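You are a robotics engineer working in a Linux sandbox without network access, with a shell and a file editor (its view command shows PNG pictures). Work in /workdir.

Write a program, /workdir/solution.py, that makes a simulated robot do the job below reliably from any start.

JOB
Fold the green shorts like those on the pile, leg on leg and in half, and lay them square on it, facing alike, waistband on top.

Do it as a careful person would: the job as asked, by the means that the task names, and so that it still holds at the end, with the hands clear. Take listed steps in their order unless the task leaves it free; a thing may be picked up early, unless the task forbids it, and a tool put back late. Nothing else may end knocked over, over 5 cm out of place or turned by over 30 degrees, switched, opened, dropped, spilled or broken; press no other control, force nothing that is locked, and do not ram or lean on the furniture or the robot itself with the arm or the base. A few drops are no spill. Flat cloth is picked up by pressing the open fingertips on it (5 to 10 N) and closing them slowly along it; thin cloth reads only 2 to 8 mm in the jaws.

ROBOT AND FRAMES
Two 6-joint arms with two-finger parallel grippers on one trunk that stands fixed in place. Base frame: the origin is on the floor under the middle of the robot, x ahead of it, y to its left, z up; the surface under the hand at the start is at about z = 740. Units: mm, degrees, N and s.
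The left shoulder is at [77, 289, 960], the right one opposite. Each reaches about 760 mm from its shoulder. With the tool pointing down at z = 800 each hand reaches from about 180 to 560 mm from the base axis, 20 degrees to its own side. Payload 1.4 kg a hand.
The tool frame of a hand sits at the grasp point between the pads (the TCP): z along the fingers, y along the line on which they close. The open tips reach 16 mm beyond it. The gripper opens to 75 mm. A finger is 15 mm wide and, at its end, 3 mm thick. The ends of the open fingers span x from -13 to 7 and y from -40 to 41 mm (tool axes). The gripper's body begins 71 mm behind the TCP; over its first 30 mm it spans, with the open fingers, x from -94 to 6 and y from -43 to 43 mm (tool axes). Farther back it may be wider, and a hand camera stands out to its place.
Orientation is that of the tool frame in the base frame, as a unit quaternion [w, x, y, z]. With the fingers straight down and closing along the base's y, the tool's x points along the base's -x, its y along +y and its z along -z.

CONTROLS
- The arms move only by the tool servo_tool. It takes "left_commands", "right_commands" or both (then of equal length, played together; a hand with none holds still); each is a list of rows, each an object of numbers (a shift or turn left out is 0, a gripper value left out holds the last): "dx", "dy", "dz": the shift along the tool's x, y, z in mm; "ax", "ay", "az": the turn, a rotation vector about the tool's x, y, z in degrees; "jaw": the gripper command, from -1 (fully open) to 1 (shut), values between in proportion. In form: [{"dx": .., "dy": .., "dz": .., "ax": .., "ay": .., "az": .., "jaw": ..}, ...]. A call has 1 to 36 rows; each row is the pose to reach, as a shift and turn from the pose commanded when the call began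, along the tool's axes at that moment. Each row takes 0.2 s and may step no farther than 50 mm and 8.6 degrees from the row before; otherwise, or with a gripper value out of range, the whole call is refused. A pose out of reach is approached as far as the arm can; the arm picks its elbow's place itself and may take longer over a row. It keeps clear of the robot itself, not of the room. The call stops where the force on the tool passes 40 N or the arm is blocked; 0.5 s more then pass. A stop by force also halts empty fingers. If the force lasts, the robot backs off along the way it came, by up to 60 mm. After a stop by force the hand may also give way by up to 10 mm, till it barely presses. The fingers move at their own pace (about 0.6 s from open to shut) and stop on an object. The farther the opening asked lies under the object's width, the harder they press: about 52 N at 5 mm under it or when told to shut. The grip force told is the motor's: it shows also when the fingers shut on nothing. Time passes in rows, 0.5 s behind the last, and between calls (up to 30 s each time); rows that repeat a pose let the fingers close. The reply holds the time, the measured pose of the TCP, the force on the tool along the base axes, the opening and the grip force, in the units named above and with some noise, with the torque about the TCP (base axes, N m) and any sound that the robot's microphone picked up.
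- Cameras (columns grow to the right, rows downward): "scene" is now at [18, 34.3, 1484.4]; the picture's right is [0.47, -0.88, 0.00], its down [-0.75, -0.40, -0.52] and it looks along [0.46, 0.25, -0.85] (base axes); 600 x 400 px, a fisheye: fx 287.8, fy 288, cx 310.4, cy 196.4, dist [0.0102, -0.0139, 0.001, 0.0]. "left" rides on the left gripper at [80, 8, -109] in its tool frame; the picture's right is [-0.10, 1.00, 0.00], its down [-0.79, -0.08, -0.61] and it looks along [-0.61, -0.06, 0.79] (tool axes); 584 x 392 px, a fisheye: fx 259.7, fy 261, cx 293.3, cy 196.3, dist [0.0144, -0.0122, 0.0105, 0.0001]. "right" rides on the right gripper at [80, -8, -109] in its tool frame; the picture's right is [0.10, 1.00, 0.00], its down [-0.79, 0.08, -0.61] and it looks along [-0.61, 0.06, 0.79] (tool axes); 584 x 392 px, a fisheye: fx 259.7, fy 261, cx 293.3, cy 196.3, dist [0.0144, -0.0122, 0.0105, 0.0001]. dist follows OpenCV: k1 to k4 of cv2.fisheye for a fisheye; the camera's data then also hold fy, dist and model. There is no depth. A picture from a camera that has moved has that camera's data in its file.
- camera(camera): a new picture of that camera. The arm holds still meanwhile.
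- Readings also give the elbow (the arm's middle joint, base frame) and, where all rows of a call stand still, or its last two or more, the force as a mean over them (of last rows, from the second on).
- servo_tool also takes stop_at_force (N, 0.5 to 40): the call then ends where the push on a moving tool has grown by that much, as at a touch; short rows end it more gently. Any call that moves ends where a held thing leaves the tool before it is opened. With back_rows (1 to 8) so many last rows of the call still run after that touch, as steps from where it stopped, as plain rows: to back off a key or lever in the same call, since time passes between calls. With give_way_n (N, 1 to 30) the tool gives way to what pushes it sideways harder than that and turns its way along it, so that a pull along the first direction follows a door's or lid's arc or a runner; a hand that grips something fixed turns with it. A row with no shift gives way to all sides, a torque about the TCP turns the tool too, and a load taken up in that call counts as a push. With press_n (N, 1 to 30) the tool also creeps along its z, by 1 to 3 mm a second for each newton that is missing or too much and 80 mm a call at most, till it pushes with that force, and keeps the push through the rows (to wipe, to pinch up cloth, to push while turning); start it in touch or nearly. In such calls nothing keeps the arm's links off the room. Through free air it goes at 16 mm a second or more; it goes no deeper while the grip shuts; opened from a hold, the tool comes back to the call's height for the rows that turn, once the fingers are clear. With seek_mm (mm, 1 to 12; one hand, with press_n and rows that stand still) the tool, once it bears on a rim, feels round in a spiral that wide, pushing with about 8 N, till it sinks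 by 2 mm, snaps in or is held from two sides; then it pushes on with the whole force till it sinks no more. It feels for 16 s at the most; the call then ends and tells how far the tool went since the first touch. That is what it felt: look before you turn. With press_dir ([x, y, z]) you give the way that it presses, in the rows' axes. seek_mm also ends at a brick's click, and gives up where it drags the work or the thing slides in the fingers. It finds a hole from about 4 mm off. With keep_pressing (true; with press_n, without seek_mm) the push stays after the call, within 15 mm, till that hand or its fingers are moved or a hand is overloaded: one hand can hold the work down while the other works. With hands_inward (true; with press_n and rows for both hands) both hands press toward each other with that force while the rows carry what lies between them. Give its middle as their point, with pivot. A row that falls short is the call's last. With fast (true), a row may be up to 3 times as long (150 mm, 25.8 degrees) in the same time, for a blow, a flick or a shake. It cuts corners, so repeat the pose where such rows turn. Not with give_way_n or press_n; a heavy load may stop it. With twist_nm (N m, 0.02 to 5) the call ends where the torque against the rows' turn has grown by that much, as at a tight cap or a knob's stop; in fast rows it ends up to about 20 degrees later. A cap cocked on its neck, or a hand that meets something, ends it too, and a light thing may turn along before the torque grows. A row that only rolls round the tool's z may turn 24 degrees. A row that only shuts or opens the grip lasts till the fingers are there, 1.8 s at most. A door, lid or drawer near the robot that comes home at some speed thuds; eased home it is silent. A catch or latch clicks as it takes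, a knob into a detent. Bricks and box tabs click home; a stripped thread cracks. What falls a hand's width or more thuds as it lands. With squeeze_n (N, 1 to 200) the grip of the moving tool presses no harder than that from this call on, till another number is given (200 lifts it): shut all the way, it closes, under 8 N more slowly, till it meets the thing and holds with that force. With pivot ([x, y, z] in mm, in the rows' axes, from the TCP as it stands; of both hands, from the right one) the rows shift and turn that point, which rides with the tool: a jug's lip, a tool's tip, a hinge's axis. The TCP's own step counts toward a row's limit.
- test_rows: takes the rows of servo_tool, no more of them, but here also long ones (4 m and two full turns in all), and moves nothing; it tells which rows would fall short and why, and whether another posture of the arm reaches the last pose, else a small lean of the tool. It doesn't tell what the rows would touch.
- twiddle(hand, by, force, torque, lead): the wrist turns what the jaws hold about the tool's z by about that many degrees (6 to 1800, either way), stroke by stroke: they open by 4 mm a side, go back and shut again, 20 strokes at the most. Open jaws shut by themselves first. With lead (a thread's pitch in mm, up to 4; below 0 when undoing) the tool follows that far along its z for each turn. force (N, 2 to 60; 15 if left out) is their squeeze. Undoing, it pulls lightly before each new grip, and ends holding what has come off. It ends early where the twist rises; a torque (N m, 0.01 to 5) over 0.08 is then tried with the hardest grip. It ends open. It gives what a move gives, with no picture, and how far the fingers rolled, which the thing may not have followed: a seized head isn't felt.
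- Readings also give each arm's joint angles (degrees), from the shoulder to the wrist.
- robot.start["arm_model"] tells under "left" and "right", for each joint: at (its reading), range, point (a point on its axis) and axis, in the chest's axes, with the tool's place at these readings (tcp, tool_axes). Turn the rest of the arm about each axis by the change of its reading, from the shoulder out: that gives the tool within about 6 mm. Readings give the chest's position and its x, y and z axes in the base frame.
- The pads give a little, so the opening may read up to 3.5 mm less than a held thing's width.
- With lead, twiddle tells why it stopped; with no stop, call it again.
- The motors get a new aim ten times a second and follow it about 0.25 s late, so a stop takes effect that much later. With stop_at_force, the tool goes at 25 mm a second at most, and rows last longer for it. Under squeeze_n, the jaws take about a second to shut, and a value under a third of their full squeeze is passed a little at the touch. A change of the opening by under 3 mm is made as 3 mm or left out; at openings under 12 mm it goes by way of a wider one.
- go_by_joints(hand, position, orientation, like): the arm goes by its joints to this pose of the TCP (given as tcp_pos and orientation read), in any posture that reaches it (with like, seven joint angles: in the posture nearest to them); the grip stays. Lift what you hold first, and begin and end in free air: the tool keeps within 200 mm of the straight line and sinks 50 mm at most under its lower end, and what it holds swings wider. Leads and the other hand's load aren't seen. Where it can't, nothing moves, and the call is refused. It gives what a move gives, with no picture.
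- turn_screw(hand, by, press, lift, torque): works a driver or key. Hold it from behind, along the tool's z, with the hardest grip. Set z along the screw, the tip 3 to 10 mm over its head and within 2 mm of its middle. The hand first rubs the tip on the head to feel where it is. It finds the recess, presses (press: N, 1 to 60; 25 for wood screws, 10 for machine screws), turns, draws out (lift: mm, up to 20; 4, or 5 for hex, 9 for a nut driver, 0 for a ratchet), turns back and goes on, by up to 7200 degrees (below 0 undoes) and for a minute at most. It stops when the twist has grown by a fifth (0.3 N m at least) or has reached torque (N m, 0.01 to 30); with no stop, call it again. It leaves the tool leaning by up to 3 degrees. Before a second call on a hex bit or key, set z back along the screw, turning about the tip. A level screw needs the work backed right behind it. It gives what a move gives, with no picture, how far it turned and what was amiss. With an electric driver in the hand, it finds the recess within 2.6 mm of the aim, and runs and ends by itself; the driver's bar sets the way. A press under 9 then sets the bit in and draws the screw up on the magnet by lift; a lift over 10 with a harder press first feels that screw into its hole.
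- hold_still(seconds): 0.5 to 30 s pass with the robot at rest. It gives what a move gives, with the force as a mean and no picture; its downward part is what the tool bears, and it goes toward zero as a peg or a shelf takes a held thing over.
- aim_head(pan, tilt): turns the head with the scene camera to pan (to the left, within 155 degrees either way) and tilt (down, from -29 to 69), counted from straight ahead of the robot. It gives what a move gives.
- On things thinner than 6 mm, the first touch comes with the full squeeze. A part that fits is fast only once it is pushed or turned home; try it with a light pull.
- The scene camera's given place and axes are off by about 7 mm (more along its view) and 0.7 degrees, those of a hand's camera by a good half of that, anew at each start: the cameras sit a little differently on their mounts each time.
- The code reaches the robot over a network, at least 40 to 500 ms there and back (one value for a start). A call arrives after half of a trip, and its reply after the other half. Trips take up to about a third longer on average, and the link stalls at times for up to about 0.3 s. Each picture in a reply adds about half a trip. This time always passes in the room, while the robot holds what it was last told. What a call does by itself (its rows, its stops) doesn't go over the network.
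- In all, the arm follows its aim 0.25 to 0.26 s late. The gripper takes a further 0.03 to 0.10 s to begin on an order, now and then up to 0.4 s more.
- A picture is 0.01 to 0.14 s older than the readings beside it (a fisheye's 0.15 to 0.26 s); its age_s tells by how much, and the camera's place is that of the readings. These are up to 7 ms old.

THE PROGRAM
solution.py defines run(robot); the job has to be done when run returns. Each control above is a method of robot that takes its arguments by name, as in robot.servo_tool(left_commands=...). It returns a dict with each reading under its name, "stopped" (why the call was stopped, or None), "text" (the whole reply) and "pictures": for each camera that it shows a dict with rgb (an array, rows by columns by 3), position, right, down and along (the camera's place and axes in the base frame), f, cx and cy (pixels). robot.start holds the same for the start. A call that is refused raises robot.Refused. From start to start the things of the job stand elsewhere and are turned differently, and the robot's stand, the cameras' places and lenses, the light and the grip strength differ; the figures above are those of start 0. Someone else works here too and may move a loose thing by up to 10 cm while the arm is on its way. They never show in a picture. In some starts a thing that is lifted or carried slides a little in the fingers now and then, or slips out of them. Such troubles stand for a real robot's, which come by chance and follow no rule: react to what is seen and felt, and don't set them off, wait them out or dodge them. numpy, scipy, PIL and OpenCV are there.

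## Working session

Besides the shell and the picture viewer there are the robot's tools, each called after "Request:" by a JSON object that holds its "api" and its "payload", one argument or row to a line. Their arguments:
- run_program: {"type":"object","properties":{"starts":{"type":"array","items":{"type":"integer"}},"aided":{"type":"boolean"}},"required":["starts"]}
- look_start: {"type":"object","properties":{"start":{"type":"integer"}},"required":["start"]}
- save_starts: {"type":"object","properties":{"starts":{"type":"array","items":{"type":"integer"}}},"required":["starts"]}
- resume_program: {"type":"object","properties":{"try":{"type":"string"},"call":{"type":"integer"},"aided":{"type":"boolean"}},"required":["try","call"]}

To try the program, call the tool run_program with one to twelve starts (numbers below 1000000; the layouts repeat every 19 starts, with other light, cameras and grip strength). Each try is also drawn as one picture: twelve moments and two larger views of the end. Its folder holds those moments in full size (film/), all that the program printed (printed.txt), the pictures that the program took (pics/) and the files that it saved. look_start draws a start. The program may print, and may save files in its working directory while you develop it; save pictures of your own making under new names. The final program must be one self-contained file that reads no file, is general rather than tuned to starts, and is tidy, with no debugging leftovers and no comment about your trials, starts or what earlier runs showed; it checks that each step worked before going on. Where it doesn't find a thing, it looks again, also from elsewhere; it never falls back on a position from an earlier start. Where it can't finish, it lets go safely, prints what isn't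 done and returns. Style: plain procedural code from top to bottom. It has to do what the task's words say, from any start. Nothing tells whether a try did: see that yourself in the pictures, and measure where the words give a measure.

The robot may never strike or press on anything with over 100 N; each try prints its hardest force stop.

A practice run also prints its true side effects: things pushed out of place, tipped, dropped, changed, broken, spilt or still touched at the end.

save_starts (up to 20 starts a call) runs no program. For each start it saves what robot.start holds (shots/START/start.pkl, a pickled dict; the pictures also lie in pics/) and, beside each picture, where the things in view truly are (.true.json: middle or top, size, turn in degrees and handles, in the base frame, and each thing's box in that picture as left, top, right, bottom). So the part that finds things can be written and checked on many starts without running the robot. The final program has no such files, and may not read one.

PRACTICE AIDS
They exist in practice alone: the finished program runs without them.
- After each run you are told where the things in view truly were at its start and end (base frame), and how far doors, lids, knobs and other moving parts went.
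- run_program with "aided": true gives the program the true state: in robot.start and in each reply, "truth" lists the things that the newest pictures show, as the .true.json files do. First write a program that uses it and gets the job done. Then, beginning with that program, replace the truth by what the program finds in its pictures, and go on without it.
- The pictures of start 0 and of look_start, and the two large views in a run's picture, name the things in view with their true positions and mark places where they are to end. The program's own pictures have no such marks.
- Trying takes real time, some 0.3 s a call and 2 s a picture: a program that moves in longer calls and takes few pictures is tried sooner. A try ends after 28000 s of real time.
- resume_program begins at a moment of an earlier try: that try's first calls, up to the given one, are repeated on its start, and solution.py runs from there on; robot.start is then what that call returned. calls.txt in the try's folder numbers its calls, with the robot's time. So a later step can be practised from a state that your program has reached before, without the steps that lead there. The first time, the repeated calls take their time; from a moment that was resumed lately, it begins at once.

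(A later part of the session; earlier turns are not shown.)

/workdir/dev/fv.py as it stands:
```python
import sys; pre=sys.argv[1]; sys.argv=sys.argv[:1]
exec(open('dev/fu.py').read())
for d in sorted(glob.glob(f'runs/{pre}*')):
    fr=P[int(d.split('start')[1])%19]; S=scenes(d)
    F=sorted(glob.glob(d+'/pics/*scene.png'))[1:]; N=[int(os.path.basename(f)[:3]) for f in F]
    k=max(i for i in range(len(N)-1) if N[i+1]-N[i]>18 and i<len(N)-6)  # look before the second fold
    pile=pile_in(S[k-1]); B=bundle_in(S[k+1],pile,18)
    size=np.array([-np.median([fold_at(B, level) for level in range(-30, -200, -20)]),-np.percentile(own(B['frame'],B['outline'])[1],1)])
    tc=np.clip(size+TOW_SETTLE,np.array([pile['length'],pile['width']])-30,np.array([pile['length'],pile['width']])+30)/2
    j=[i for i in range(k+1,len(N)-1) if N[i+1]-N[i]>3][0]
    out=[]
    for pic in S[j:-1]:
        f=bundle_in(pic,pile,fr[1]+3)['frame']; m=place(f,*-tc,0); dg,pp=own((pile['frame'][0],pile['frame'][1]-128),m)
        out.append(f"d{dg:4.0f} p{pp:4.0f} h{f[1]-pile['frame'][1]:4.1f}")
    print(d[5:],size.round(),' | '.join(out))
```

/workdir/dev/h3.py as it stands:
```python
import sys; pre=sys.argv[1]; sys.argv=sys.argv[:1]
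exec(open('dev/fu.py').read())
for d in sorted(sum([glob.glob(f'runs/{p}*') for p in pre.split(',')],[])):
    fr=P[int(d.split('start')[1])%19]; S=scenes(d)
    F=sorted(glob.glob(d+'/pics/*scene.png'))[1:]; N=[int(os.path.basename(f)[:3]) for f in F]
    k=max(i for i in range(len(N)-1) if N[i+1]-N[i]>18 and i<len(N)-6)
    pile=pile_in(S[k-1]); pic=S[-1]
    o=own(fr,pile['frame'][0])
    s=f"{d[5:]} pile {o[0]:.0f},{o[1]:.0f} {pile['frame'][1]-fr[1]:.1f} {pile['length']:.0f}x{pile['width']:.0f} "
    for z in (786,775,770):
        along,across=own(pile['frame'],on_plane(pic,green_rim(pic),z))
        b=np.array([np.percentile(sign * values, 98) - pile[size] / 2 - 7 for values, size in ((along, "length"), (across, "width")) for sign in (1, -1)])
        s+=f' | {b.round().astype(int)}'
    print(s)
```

View /workdir/dev/a.png

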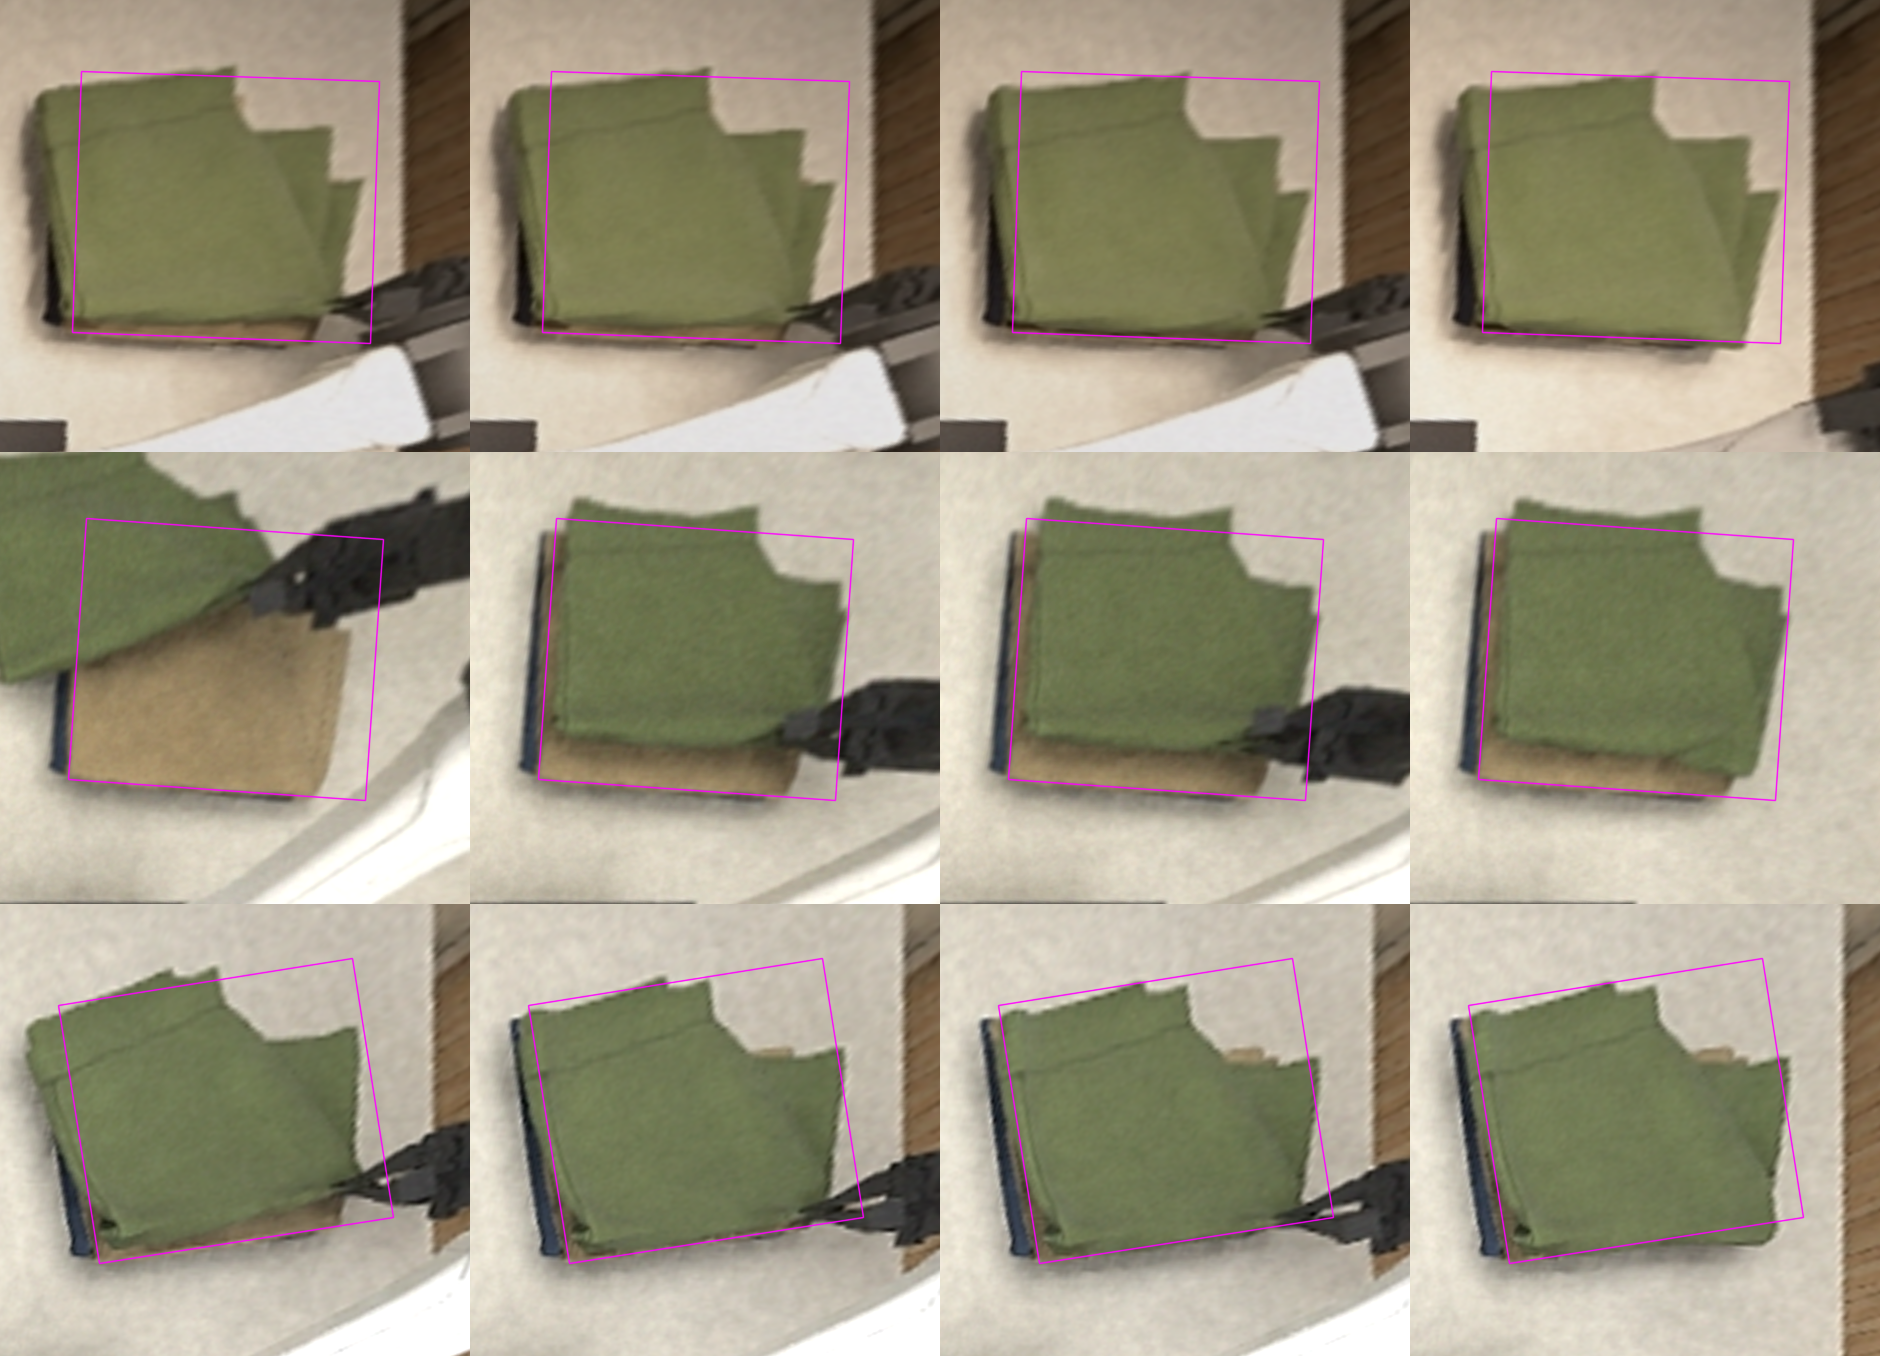

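View /workdir/runs/096_start249/film.png

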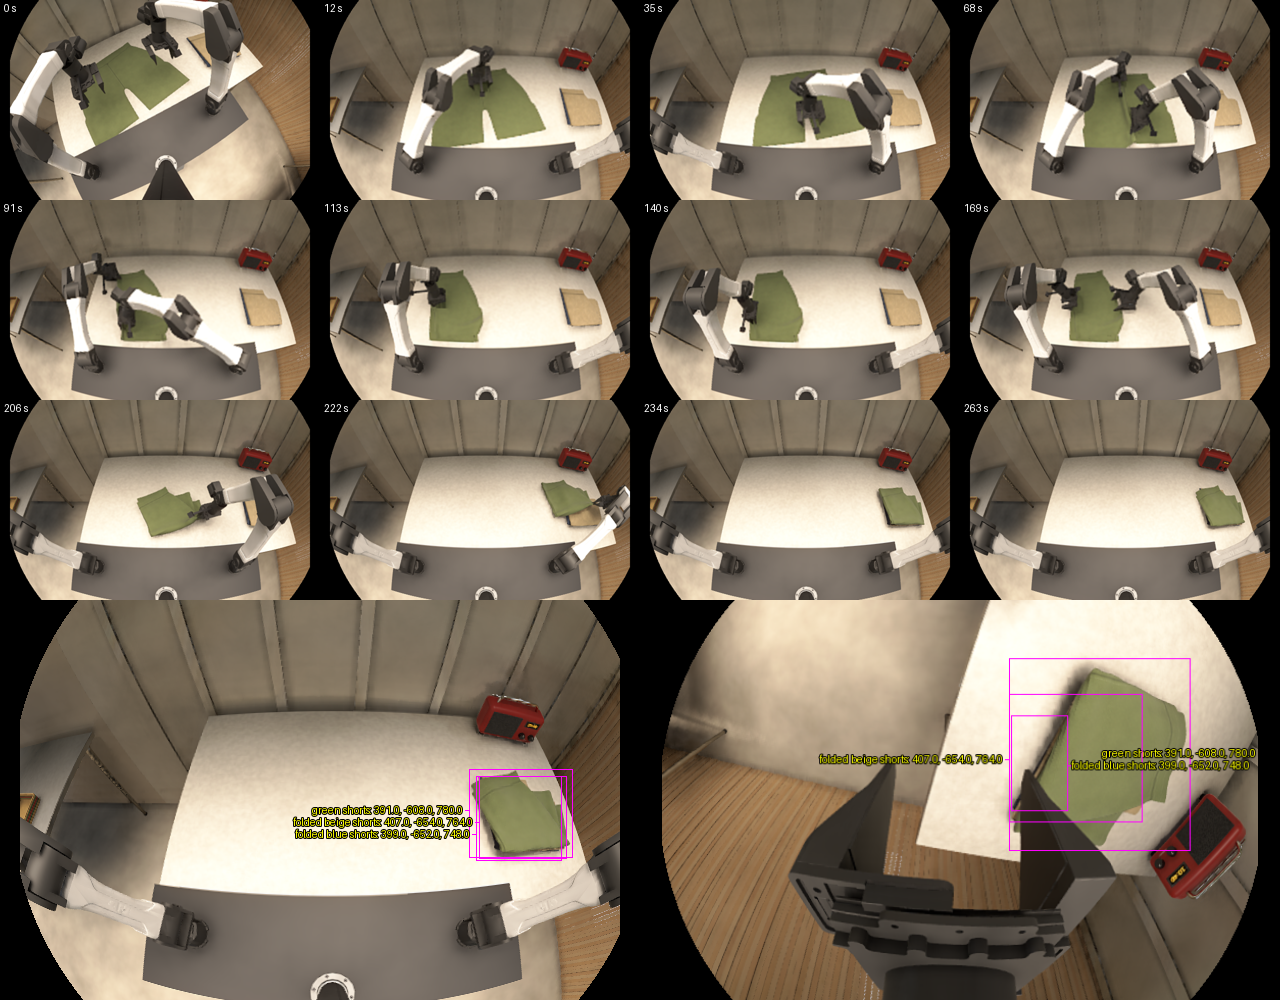

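```bash
cd /workdir; python3 dev/fv.py 096; python3 dev/fu.py 096 6; python3 dev/h3.py 096; grep -n "def draped_outline" -A32 src/b_see.py; grep -n "def waist_corner" -A32 src/b_see.py; grep -n "def corner_of" -A25 src/b_see.py; cat dev/ld.py
```

```text
096_start249 [269. 331.] d-125 p -17 h11.1 | d -13 p -14 h 6.8 | d -11 p -14 h 6.8 | d  -4 p -15 h 6.3 | d  -4 p -16 h 6.2
096_start251 [267. 312.] d-124 p -23 h 9.2 | d -13 p -13 h 5.9 | d  -3 p -15 h 5.3 | d  -3 p -15 h 5.1
096_start253 [262. 315.] d-124 p   0 h 8.8 | d -19 p   2 h 4.6 | d   1 p  -3 h 1.5 | d  -1 p  -1 h 3.1
096_start255 [268. 332.] d-132 p  -2 h17.3 | d -21 p   1 h10.4 | d  -6 p  -4 h 8.0 | d   2 p  -6 h 6.0 | d   2 p  -7 h 6.1
096_start256 [268. 318.] d-141 p -33 h 4.8 | d   3 p  -2 h 4.3 | d   7 p  -3 h 3.5
096_start257 [264. 313.] d-120 p -20 h-2.1 | d   2 p  -2 h-1.3 | d   2 p  -2 h-1.5
096_start259 [258. 316.] d-129 p   6 h 5.4 | d -10 p   8 h 1.5 | d  -3 p   6 h 2.0 | d  -4 p   6 h 1.8
096_start260 [253. 329.] d-146 p  -1 h15.4 | d -11 p  -1 h 3.4 | d  -3 p  -4 h 1.6 | d   0 p  -4 h 2.1 | d  -0 p  -3 h 2.6
096_start261 [265. 314.] d-154 p   7 h 7.0 | d -22 p  16 h 4.7 | d  -0 p   7 h-1.7 | d  -0 p   5 h-2.3
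096_start262 [261. 321.] d-165 p  -8 h 5.5 | d -32 p   9 h 7.5 | d   2 p   1 h 2.3 | d   2 p   0 h 2.2
096_start263 [262. 304.] d-128 p  -6 h 3.4 | d -12 p   8 h 2.9 | d  -5 p   7 h 2.4 | d   2 p   6 h 1.3 | d   2 p   6 h 1.4
096_start264 [257. 319.] d-151 p  21 h10.9 | d  -6 p  17 h-3.4 | d  -4 p  14 h-4.7 | d  -3 p  16 h-3.9
096_start249 mid (-18,45) hems (76,-122) (21,-150) waist (145,29) (137,26) (110,199) seen a -144..154 c -150..220 edges [ 6.  0. 48. -8.] size [ 6. 39.]
096_start251 mid (-25,26) hems (61,-123) (44,-140) waist (127,-30) (135,0) (119,159) seen a -154..135 c -135..179 edges [ -4.  10.   6. -18.] size [  6. -12.]
096_start253 mid (-10,13) hems (59,-164) (42,-161) waist (133,-53) (145,-23) (137,138) seen a -148..143 c -166..162 edges [  6.   4. -11.   5.] size [ 9. -6.]
096_start255 mid (-28,23) hems (26,-164) (8,-161) waist (121,-39) (135,2) (120,153) seen a -164..137 c -167..178 edges [-4. 20.  5.  6.] size [16. 11.]
096_start256 mid (-22,12) hems (60,-164) (38,-158) waist (132,-32) (136,-30) (122,154) seen a -145..136 c -153..171 edges [-3.  1. -2.  5.] size [-2.  4.]
096_start257 mid (-14,17) hems (56,-156) (37,-148) waist (137,-46) (131,-45) (139,144) seen a -141..141 c -150..157 edges [ -0.  -3. -15.  -2.] size [ -3. -17.]
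096_start259 mid (-5,18) hems (71,-148) (39,-165) waist (143,-33) (134,-38) (142,139) seen a -142..151 c -150..160 edges [  4.  -2. -12.   6.] size [ 2. -6.]
096_start260 mid (-13,22) hems (62,-145) (31,-171) waist (135,-33) (133,-11) (131,160) seen a -152..141 c -158..169 edges [-4.  8.  1. 12.] size [ 4. 13.]
096_start261 mid (-12,18) hems (62,-159) (21,-165) waist (125,-59) (139,-22) (147,131) seen a -159..150 c -152..155 edges [  8.  15. -18.   6.] size [ 22. -11.]
096_start262 mid (-19,16) hems (30,-162) (24,-163) waist (126,-50) (139,-21) (133,139) seen a -151..140 c -165..167 edges [ 0.  7. -6.  4.] size [ 7. -2.]
096_start263 mid (-15,8) hems (50,-156) (38,-156) waist (137,-47) (145,-42) (140,139) seen a -141..145 c -151..154 edges [  6.  -3. -19.  -2.] size [  2. -21.]
096_start264 mid (11,9) hems (89,-153) (58,-169) waist (156,-54) (150,-43) (164,136) seen a -121..164 c -157..150 edges [ 25. -23. -22.  11.] size [  2. -11.]
[-14.2  18.9 133.6 149.2   3.2   2.8  -3.7   2.1] [10.2 10.  14.5 18.3  8.2 11.  18.7  8.6]
096_start249 pile 2,5 0.5 271x299  | [ 1 11 63 -8] | [ 9  7 56  4] | [13  5 53 10]
096_start251 pile 3,5 0.5 270x301  | [-13  16  21 -21] | [ -6  14  16 -11] | [-3 13 13 -6]
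096_start253 pile 2,4 0.0 270x302  | [-7 15 -7  6] | [  4  10 -12  16] | [  8   7 -15  21]
096_start255 pile 2,2 0.5 273x304  | [-13  26  24   5] | [-6 23 17 17] | [-3 22 14 23]
096_start256 pile 2,3 0.5 273x302  | [-8  4 13 -6] | [-5  6  3  9] | [-4  7 -2 16]
096_start257 pile 3,4 0.5 274x299  | [ -6   2 -15  -8] | [ -2   3 -25   7] | [ -1   4 -29  13]
096_start259 pile 2,3 0.0 271x300  | [ 1  6  5 -8] | [10  2 -1  3] | [14  0 -4  8]
096_start260 pile 1,5 -0.5 269x300  | [-10  16  11   0] | [ 0 10  8  8] | [ 5  8  7 11]
096_start261 pile 3,4 0.0 272x302  | [ -1  23 -15  -6] | [  7  20 -22   5] | [ 11  18 -25  10]
096_start262 pile 2,3 0.5 273x302  | [-7 11  8  3] | [-3 13  0 17] | [-2 13 -4 23]
096_start263 pile 3,3 0.5 273x301  | [-2  2  0 -8] | [ 2  2 -9  6] | [  4   2 -13  12]
096_start264 pile 7,4 1.0 272x303  | [  9  -9 -13  -1] | [ 19 -14 -18   9] | [ 23 -16 -20  14]
146:def draped_outline(pic, pile):
147-    """The outline of the folded shorts, which lie on the table, on the pile or across its edge."""
148-    pixels = rim(green_mask(pic), -tints(pic)[0], 0.2)
149-    points = on_plane(pic, pixels, TABLE + 10)
150-    for share in np.linspace(0, 1, 17):
151-        higher = on_plane(pic, pixels, TABLE + 10 + 2 * PIECE * share)
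152-        along, across = own(pile["frame"], higher)
153-        beside = np.hypot((abs(along) - pile["length"] / 2).clip(0), (abs(across) - pile["width"] / 2).clip(0))
154-        points[beside <= 60 * (1 - share)] = higher[beside <= 60 * (1 - share)]
155-    return points
156-
157-
158-def box_of(points, guess, span):
159-    """The frame at the middle of a folded garment's outline, with its length and width."""
160-    def straightness(heading):
161-        return sum(outer_line(points @ unit(heading + side))[1] for side in (0, 90, 180))
162-    heading = max(guess + np.arange(-span, span, 0.5), key=straightness)
163-    far, left, near = (outer_line(points @ unit(heading + side))[0] for side in (0, 90, 180))
164-    right = np.percentile(points @ unit(heading - 90), 99)
165-    return ((far - near) / 2 * unit(heading) + (left - right) / 2 * unit(heading + 90), heading), far + near, left + right
166-
167-
168-def leg_gap(points, frame, along):
169-    """The middle and width of the gap between the legs at this level; no width where none is seen."""
170-    a, c = own(frame, points)
171-    c = np.sort(c[(abs(a - along) < 15) & (abs(c) < 70)])
172-    if len(c) < 6:
173-        return 0., 0.
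174-    split = (c[1] + c[-2]) / 2
175-    left, right = np.median(c[c >= split]), np.median(c[c <= split])
176-    return (left + right) / 2, left - right
177-
178-
119:def waist_corner(points, frame):
120-    """A corner's frame, turned halfway to the run of the waistband and set on the outline's outer edges, or None."""
121-    along, across = own(frame, points)
122-    waist, crease = (along > -35) & (across < -25) & (across > -170), (across > -35) & (along > -235)
123-    if min(waist.sum(), crease.sum()) < 8:
124-        return None
125-    frame = frame[0], frame[1] - np.degrees(np.arctan(theilslopes(along[waist], across[waist])[0])) / 2
126-    along, across = own(frame, points)
127-    return place(frame, np.median(along[waist]), np.percentile(across[crease], 80), 0), frame[1]
128-
129-
130-def pile_mask(pic):
131-    """The pile's top piece: warm-coloured, and lying on the table to the right."""
132-    green, warm, light = tints(pic)
133-    x, y, _ = on_plane(pic, np.stack(np.meshgrid(*map(np.arange, green.shape[::-1])), -1), TABLE + 2 * PIECE).transpose(2, 0, 1)
134-    near = (x > 130) & (x < 720) & (y < -150) & (y > -1000)
135-    ground = np.median(warm[near & (abs(green) < 0.1) & (warm < 0.2) & (light > 0.5)])
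136-    mask = blobs((warm > ground + 0.13) & (abs(green) < 0.13) & (light > 0.35), 0)
137-    count, labels = cv2.connectedComponents(mask.astype(np.uint8))
138-    return blobs((np.bincount(labels[near], minlength=count) > 0.95 * np.bincount(labels.ravel()))[labels] & mask, 0.1)
139-
140-
141-def pile_outline(pic):
142-    rgb = pic["rgb"].astype(np.float32)
143-    return on_plane(pic, rim(pile_mask(pic), rgb[..., 2] - rgb[..., 0], 0.25), TABLE + PIECE + 2)
144-
145-
146-def draped_outline(pic, pile):
147-    """The outline of the folded shorts, which lie on the table, on the pile or across its edge."""
148-    pixels = rim(green_mask(pic), -tints(pic)[0], 0.2)
149-    points = on_plane(pic, pixels, TABLE + 10)
150-    for share in np.linspace(0, 1, 17):
151-        higher = on_plane(pic, pixels, TABLE + 10 + 2 * PIECE * share)
112:def corner_of(points, guess, span):
113-    """The frame at the square corner of an outline whose edges face about this heading and to the left of it."""
114-    fits = [(outer_line(points @ unit(h)), outer_line(points @ unit(h + 90)), h) for h in guess + np.arange(-span, span, 0.5)]
115-    (far, _), (left, _), heading = max(fits, key=lambda f: f[0][1] + f[1][1])
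116-    return far * unit(heading) + left * unit(heading + 90), heading
117-
118-
119-def waist_corner(points, frame):
120-    """A corner's frame, turned halfway to the run of the waistband and set on the outline's outer edges, or None."""
121-    along, across = own(frame, points)
122-    waist, crease = (along > -35) & (across < -25) & (across > -170), (across > -35) & (along > -235)
123-    if min(waist.sum(), crease.sum()) < 8:
124-        return None
125-    frame = frame[0], frame[1] - np.degrees(np.arctan(theilslopes(along[waist], across[waist])[0])) / 2
126-    along, across = own(frame, points)
127-    return place(frame, np.median(along[waist]), np.percentile(across[crease], 80), 0), frame[1]
128-
129-
130-def pile_mask(pic):
131-    """The pile's top piece: warm-coloured, and lying on the table to the right."""
132-    green, warm, light = tints(pic)
133-    x, y, _ = on_plane(pic, np.stack(np.meshgrid(*map(np.arange, green.shape[::-1])), -1), TABLE + 2 * PIECE).transpose(2, 0, 1)
134-    near = (x > 130) & (x < 720) & (y < -150) & (y > -1000)
135-    ground = np.median(warm[near & (abs(green) < 0.1) & (warm < 0.2) & (light > 0.5)])
136-    mask = blobs((warm > ground + 0.13) & (abs(green) < 0.13) & (light > 0.35), 0)
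137-    count, labels = cv2.connectedComponents(mask.astype(np.uint8))
import glob,pickle,sys
exec(''.join(open(f).read() for f in sorted(glob.glob('src/*.py'))))
exec(open('dev/plot.py').read())
np.set_printoptions(suppress=True, precision=1, linewidth=200)
def load(run):
    out=[]
    with open(f'runs/{run}/log.pkl','rb') as f:
        while True:
            try: out.append(pickle.load(f))
            except EOFError: return out
def pic_of(r): return remounted(r['pic'],r['mount'])
```

```bash
cd /workdir; cat dev/h6.py; cat dev/h7.py; tail -45 runs/096_start249/calls.txt | cut -c1-220
```

```text
import sys; pre=sys.argv[1]; sys.argv=sys.argv[:1]
exec(open('dev/fu.py').read())
OUT=[]
for d in sorted(sum([glob.glob(f'runs/{p}*') for p in pre.split(',')],[])):
    fr=P[int(d.split('start')[1])%19]; S=scenes(d)
    F=sorted(glob.glob(d+'/pics/*scene.png'))[1:]; N=[int(os.path.basename(f)[:3]) for f in F]
    k=max(i for i in range(len(N)-1) if N[i+1]-N[i]>18 and i<len(N)-6)
    pile=pile_in(S[k-1]); j=[i for i in range(k+1,len(N)-1) if N[i+1]-N[i]>3][0]
    B0=bundle_in(S[k+1],pile,18); Ba=bundle_in(S[j],pile,fr[1]+3); Bs=[bundle_in(p,pile,fr[1]+3) for p in S[j+1:]]
    if d[5:] in ENDS: E=ENDS[d[5:]]
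    else:
        t=[t for r in load(d[5:]) for t in r['truth'] or [] if t['name']=='green shorts'][-1]; E=np.array([t['centre'],*t['own_corners'],t['neck']],float)*[1,1,0]
    a,c=own(fr,on_plane(S[-1],rim(green_mask(S[-1]),-tints(S[-1])[0],0.2),780))
    OUT.append(dict(d=d[5:],fr=fr,pile=pile,B0=B0,Ba=Ba,Bs=Bs,E=E,seen=(a,c),cam=S[-1]['position']))
pickle.dump(OUT,open('dev/h6.pkl','wb'))
import sys,itertools; sys.argv=sys.argv[:1]+['x']
exec(open('dev/g2.py').read().split('R=[]')[0])
O=pickle.load(open('dev/h6.pkl','rb')); g=lambda f:np.array([f(r) for r in O],float)
for r in O:
    B=r['B0']; pile=r['pile']; r['size']=np.array([-np.median([fold_at(B, level) for level in range(-30, -200, -20)]),-np.percentile(own(B['frame'],B['outline'])[1],1)])
    like=np.array([pile['length'],pile['width']]); r['tc']=np.clip(r['size']+TOW_SETTLE,like-30,like+30)/2
    dp=lambda b:(*own((pile['frame'][0],pile['frame'][1]-128),place(b['frame'],*-r['tc'],0)),b['frame'][1]-pile['frame'][1])
    r['arr'],r['first'],r['last'],r['final']=dp(r['Ba']),dp(r['Bs'][0]),dp(r['Bs'][-2]),dp(r['Bs'][-1])
    Q=r['Q']=np.array(own(r['fr'],r['E'])).T; a,c=r['seen']
    e=r['edges']=np.array([Q[3:,0].max()-139,-a.min()-5-139,max(Q[5,1],c.max()-12)-158.5,-Q[1:3,1].min()-158.5])
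    r['box']=np.array([e[0]-e[1],e[2]-e[3]])/2; r['cen']=Q[0]-[-16,17]
pu,du=unit(-38)[:2],unit(-128)[:2]
adj=g(lambda r:2.3*(r['d'][:3]>='095'))
X=dict(parr=g(lambda r:r['arr'][1]),harr=g(lambda r:r['arr'][2]),darr=g(lambda r:r['arr'][0]+135),H=g(lambda r:r['fr'][1]),px=g(lambda r:r['fr'][0][0]-410),py=g(lambda r:r['fr'][0][1]+570),
       l=g(lambda r:r['size'][0]-260),w=g(lambda r:r['size'][1]-314),far=g(lambda r:max(0,np.linalg.norm((place(r['pile']['frame'],-110,-110)-FOOT['right'])[:2])-560)))
def loo(y,ks):
    A=np.array([np.ones(len(y)),*[X[k] for k in ks]]).T; H=np.diag(A@np.linalg.pinv(A)); return np.sqrt((((y-A@np.linalg.pinv(A)@y)/(1-H))**2).mean())
Y=dict(pbox=g(lambda r:r['box']@pu)-adj,pcen=g(lambda r:r['cen']@pu)-adj,pfirst=g(lambda r:r['first'][1])-adj,hfirst=g(lambda r:r['first'][2]),dfirst=g(lambda r:r['first'][0]),
       dbox=g(lambda r:r['box']@du-r['last'][0]),dcen=g(lambda r:r['cen']@du-r['last'][0]),pres=g(lambda r:r['box']@pu-r['last'][1]),len=g(lambda r:r['edges'][:2].sum()),wid=g(lambda r:r['edges'][2:].sum()))
if __name__=='__main__':
  for name,y in Y.items():
    print('==',name,y.mean().round(1),y.std().round(1))
    for n in (1,2,3):
        for ks in sorted(itertools.combinations(X,n),key=lambda ks:loo(y,ks))[:1+(name[0]=='p')]: reg(y,name,**{k:X[k] for k in ks})
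  e=g(lambda r:r['edges']); print(e.mean(0),e.std(0)); print('d last',g(lambda r:r['last'][0]).mean())
92 181.4 s servo_tool
93 182.5 s servo_tool
94 185.5 s servo_tool
95 186.9 s servo_tool
96 188.2 s servo_tool
97 192.7 s servo_tool
98 198.3 s servo_tool
99 199.3 s servo_tool
100 200.7 s servo_tool
101 206.1 s servo_tool
102 206.3 s camera
103 210.1 s servo_tool
104 210.2 s camera
105 213.0 s servo_tool
106 213.2 s camera
107 216.0 s servo_tool
108 216.1 s camera
109 218.3 s servo_tool
110 218.4 s camera
111 220.2 s servo_tool
112 220.3 s camera
113 222.1 s servo_tool
114 222.2 s camera
115 223.5 s servo_tool
116 224.6 s servo_tool
117 225.8 s servo_tool
118 226.8 s servo_tool
119 227.1 s camera
120 228.2 s servo_tool
121 228.4 s camera
122 229.4 s servo_tool
123 229.5 s camera
124 230.7 s servo_tool
125 232.2 s servo_tool
126 234.0 s servo_tool
127 234.1 s camera
128 237.4 s servo_tool
129 245.3 s servo_tool
130 248.4 s servo_tool
131 251.4 s servo_tool
132 259.2 s servo_tool
133 260.3 s servo_tool
134 262.3 s servo_tool
135 262.4 s camera
136 263.3 s servo_tool
```

```bash
cd /workdir; python3 dev/h6.py 093,094,095,096; python3 dev/h7.py; sed -n 1,30p dev/g2.py | cut -c1-200
```

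```text
== pbox -0.5 9.8
pbox     sd 9.87 -> loo 9.16  c 0.96 parr 0.26±0.08
pbox     sd 9.87 -> loo 9.88  c -0.86 l 0.34±0.18
pbox     sd 9.87 -> loo 8.15  c 0.73 parr 0.35±0.07 l 0.60±0.16
pbox     sd 9.87 -> loo 8.51  c -0.18 parr 0.37±0.08 far 0.16±0.05
pbox     sd 9.87 -> loo 7.47  c 2.50 parr 0.43±0.07 harr -0.53±0.15 l 0.59±0.14
pbox     sd 9.87 -> loo 7.61  c 1.67 parr 0.46±0.07 harr -0.57±0.15 far 0.17±0.04
== pcen -0.1 9.6
pcen     sd 9.71 -> loo 8.83  c 1.41 parr 0.27±0.07
pcen     sd 9.71 -> loo 9.76  c -0.29 px 0.05±0.04
pcen     sd 9.71 -> loo 7.94  c 3.41 parr 0.36±0.07 harr -0.60±0.16
pcen     sd 9.71 -> loo 8.06  c 0.21 parr 0.39±0.07 far 0.17±0.05
pcen     sd 9.71 -> loo 6.81  c 2.23 parr 0.49±0.07 harr -0.62±0.14 far 0.18±0.04
pcen     sd 9.71 -> loo 7.51  c 3.22 parr 0.42±0.07 harr -0.59±0.15 l 0.40±0.15
== pfirst -0.3 7.6
pfirst   sd 7.66 -> loo 6.79  c 0.95 parr 0.23±0.06
pfirst   sd 7.66 -> loo 7.73  c -0.47 px 0.04±0.03
pfirst   sd 7.66 -> loo 6.25  c -0.37 parr 0.35±0.06 H 0.25±0.08
pfirst   sd 7.66 -> loo 6.31  c 2.29 parr 0.29±0.06 harr -0.40±0.13
pfirst   sd 7.66 -> loo 5.93  c 0.93 parr 0.38±0.06 harr -0.34±0.12 H 0.22±0.07
pfirst   sd 7.66 -> loo 6.01  c 1.68 parr 0.36±0.06 harr -0.41±0.12 far 0.09±0.04
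== hfirst 3.8 2.9
hfirst   sd 2.91 -> loo 2.82  c 3.50 parr -0.06±0.02
hfirst   sd 2.91 -> loo 2.71  c 3.75 parr -0.09±0.03 far -0.04±0.02
hfirst   sd 2.91 -> loo 2.67  c 3.38 parr -0.11±0.03 harr 0.11±0.05 far -0.04±0.02
== dfirst -13.9 6.9
dfirst   sd 6.95 -> loo 6.01  c -15.47 far 0.14±0.03
dfirst   sd 6.95 -> loo 5.67  c -15.81 py 0.04±0.02 far 0.23±0.04
dfirst   sd 6.95 -> loo 5.47  c -15.74 py 0.04±0.01 l -0.23±0.11 far 0.25±0.04
== dbox 1.6 6.2
dbox     sd 6.25 -> loo 4.67  c 2.99 parr 0.25±0.04
dbox     sd 6.25 -> loo 4.67  c 2.88 parr 0.24±0.04 darr -0.05±0.04
dbox     sd 6.25 -> loo 4.72  c 2.76 parr 0.26±0.04 darr -0.05±0.04 far 0.02±0.03
== dcen 0.0 4.2
dcen     sd 4.25 -> loo 4.13  c 0.22 w -0.23±0.08
dcen     sd 4.25 -> loo 4.10  c -0.28 H 0.06±0.04 w -0.19±0.08
dcen     sd 4.25 -> loo 4.11  c -0.36 darr -0.04±0.04 H 0.06±0.04 w -0.18±0.08
== pres 2.0 4.5
pres     sd 4.53 -> loo 4.30  c 1.63 l 0.27±0.08
pres     sd 4.53 -> loo 4.48  c 2.65 H -0.09±0.05
pres     sd 4.53 -> loo 4.05  c 2.44 H -0.11±0.04 l 0.29±0.07
pres     sd 4.53 -> loo 4.20  c 1.98 parr 0.08±0.04 l 0.33±0.08
pres     sd 4.53 -> loo 3.96  c 2.80 H -0.14±0.04 l 0.31±0.07 w -0.16±0.08
pres     sd 4.53 -> loo 4.01  c 2.36 H -0.14±0.05 l 0.27±0.08 far 0.03±0.03
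== len 2.7 7.8
len      sd 7.87 -> loo 7.42  c 2.37 w 0.43±0.14
len      sd 7.87 -> loo 6.17  c 3.48 parr 0.27±0.05 l 0.58±0.12
len      sd 7.87 -> loo 5.96  c 3.13 parr 0.23±0.06 l 0.55±0.12 w 0.26±0.12
== wid -3.1 11.4
wid      sd 11.51 -> loo 7.65  c -3.95 w 1.21±0.15
wid      sd 11.51 -> loo 7.14  c -5.04 parr -0.18±0.06 w 1.32±0.14
wid      sd 11.51 -> loo 6.94  c -5.90 parr -0.21±0.06 harr 0.31±0.15 w 1.21±0.15
[ 0.7  2.  -3.5  0.4] [ 8.7  8.2 13.6  9.7]
d last 0.30354977634632435
exec(open('dev/ld.py').read())
D=pickle.load(open('dev/g1.pkl','rb'))
def reg(y,name,**X):
    A=np.array([np.ones(len(y)),*X.values()]).T; b=np.linalg.lstsq(A,y,rcond=None)[0]; res=y-A@b
    H=np.diag(A@np.linalg.pinv(A)); loo=np.sqrt(((res/(1-H))**2).mean())
    s=np.sqrt((res**2).sum()/(len(y)-A.shape[1])); se=s*np.sqrt(np.diag(np.linalg.inv(A.T@A)))
    print(f'{name:8s} sd {y.std(ddof=1):.2f} -> loo {loo:.2f}  c {b[0]:.2f}',' '.join(f'{k} {v:.2f}±{e:.2f}' for k,v,e in zip(X,b[1:],se[1:])))
    return res
R=[]
for r in D:
    L=[l for l in r['looks'] if l['stage']=='lay_on_pile']; k=max(i for i in range(len(L)-1) if L[i+1]['n']-L[i]['n']>2)
    a,b=L[k],L[k+1]; r['a'],r['b'],r['e']=a,b,r['looks'][-1]; r['k']=k; r['L']=L
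    r['path']=[a['tip'],*[p for n,p in r['moves'] if a['n']<n<b['n']]]
    i=sum(n<b['n'] for n,p in r['moves'])-1; r['plan']=[p for p in r['plans'] if p[2]==i][-1][1]
def roll(h,path,Dg=-128,A=235):
    for p,q in zip(path,path[1:]):
        for _ in range(6): h+=np.degrees((q-p)/6@unit(h+Dg+90)/A)
    return h
if __name__=='__main__' and len(sys.argv)<2:
  for r in D:
    a,b,fr=r['a'],r['b'],r['fr']
    ga,gb=np.array(own((a['mid'],a['tw']),a['tip'])),np.array(own((b['mid'],b['tw']),b['tip']))
    g0=np.array(own((r['L'][0]['mid'],r['L'][0]['tw']),r['L'][0]['tip']))
    tr=np.array(own((np.array(r['plan'][0]),fr[1]),b['tip']))
    print(f"{r['d']:13s} pile {fr[1]:4.0f} r {np.linalg.norm((b['tip']-FOOT['right'])[:2]):4.0f} grip {g0.round()} {ga.round()} change {(gb-ga).round()} track {tr.round()} h0 {a['tw']-fr[1]:5.1f} seen
```

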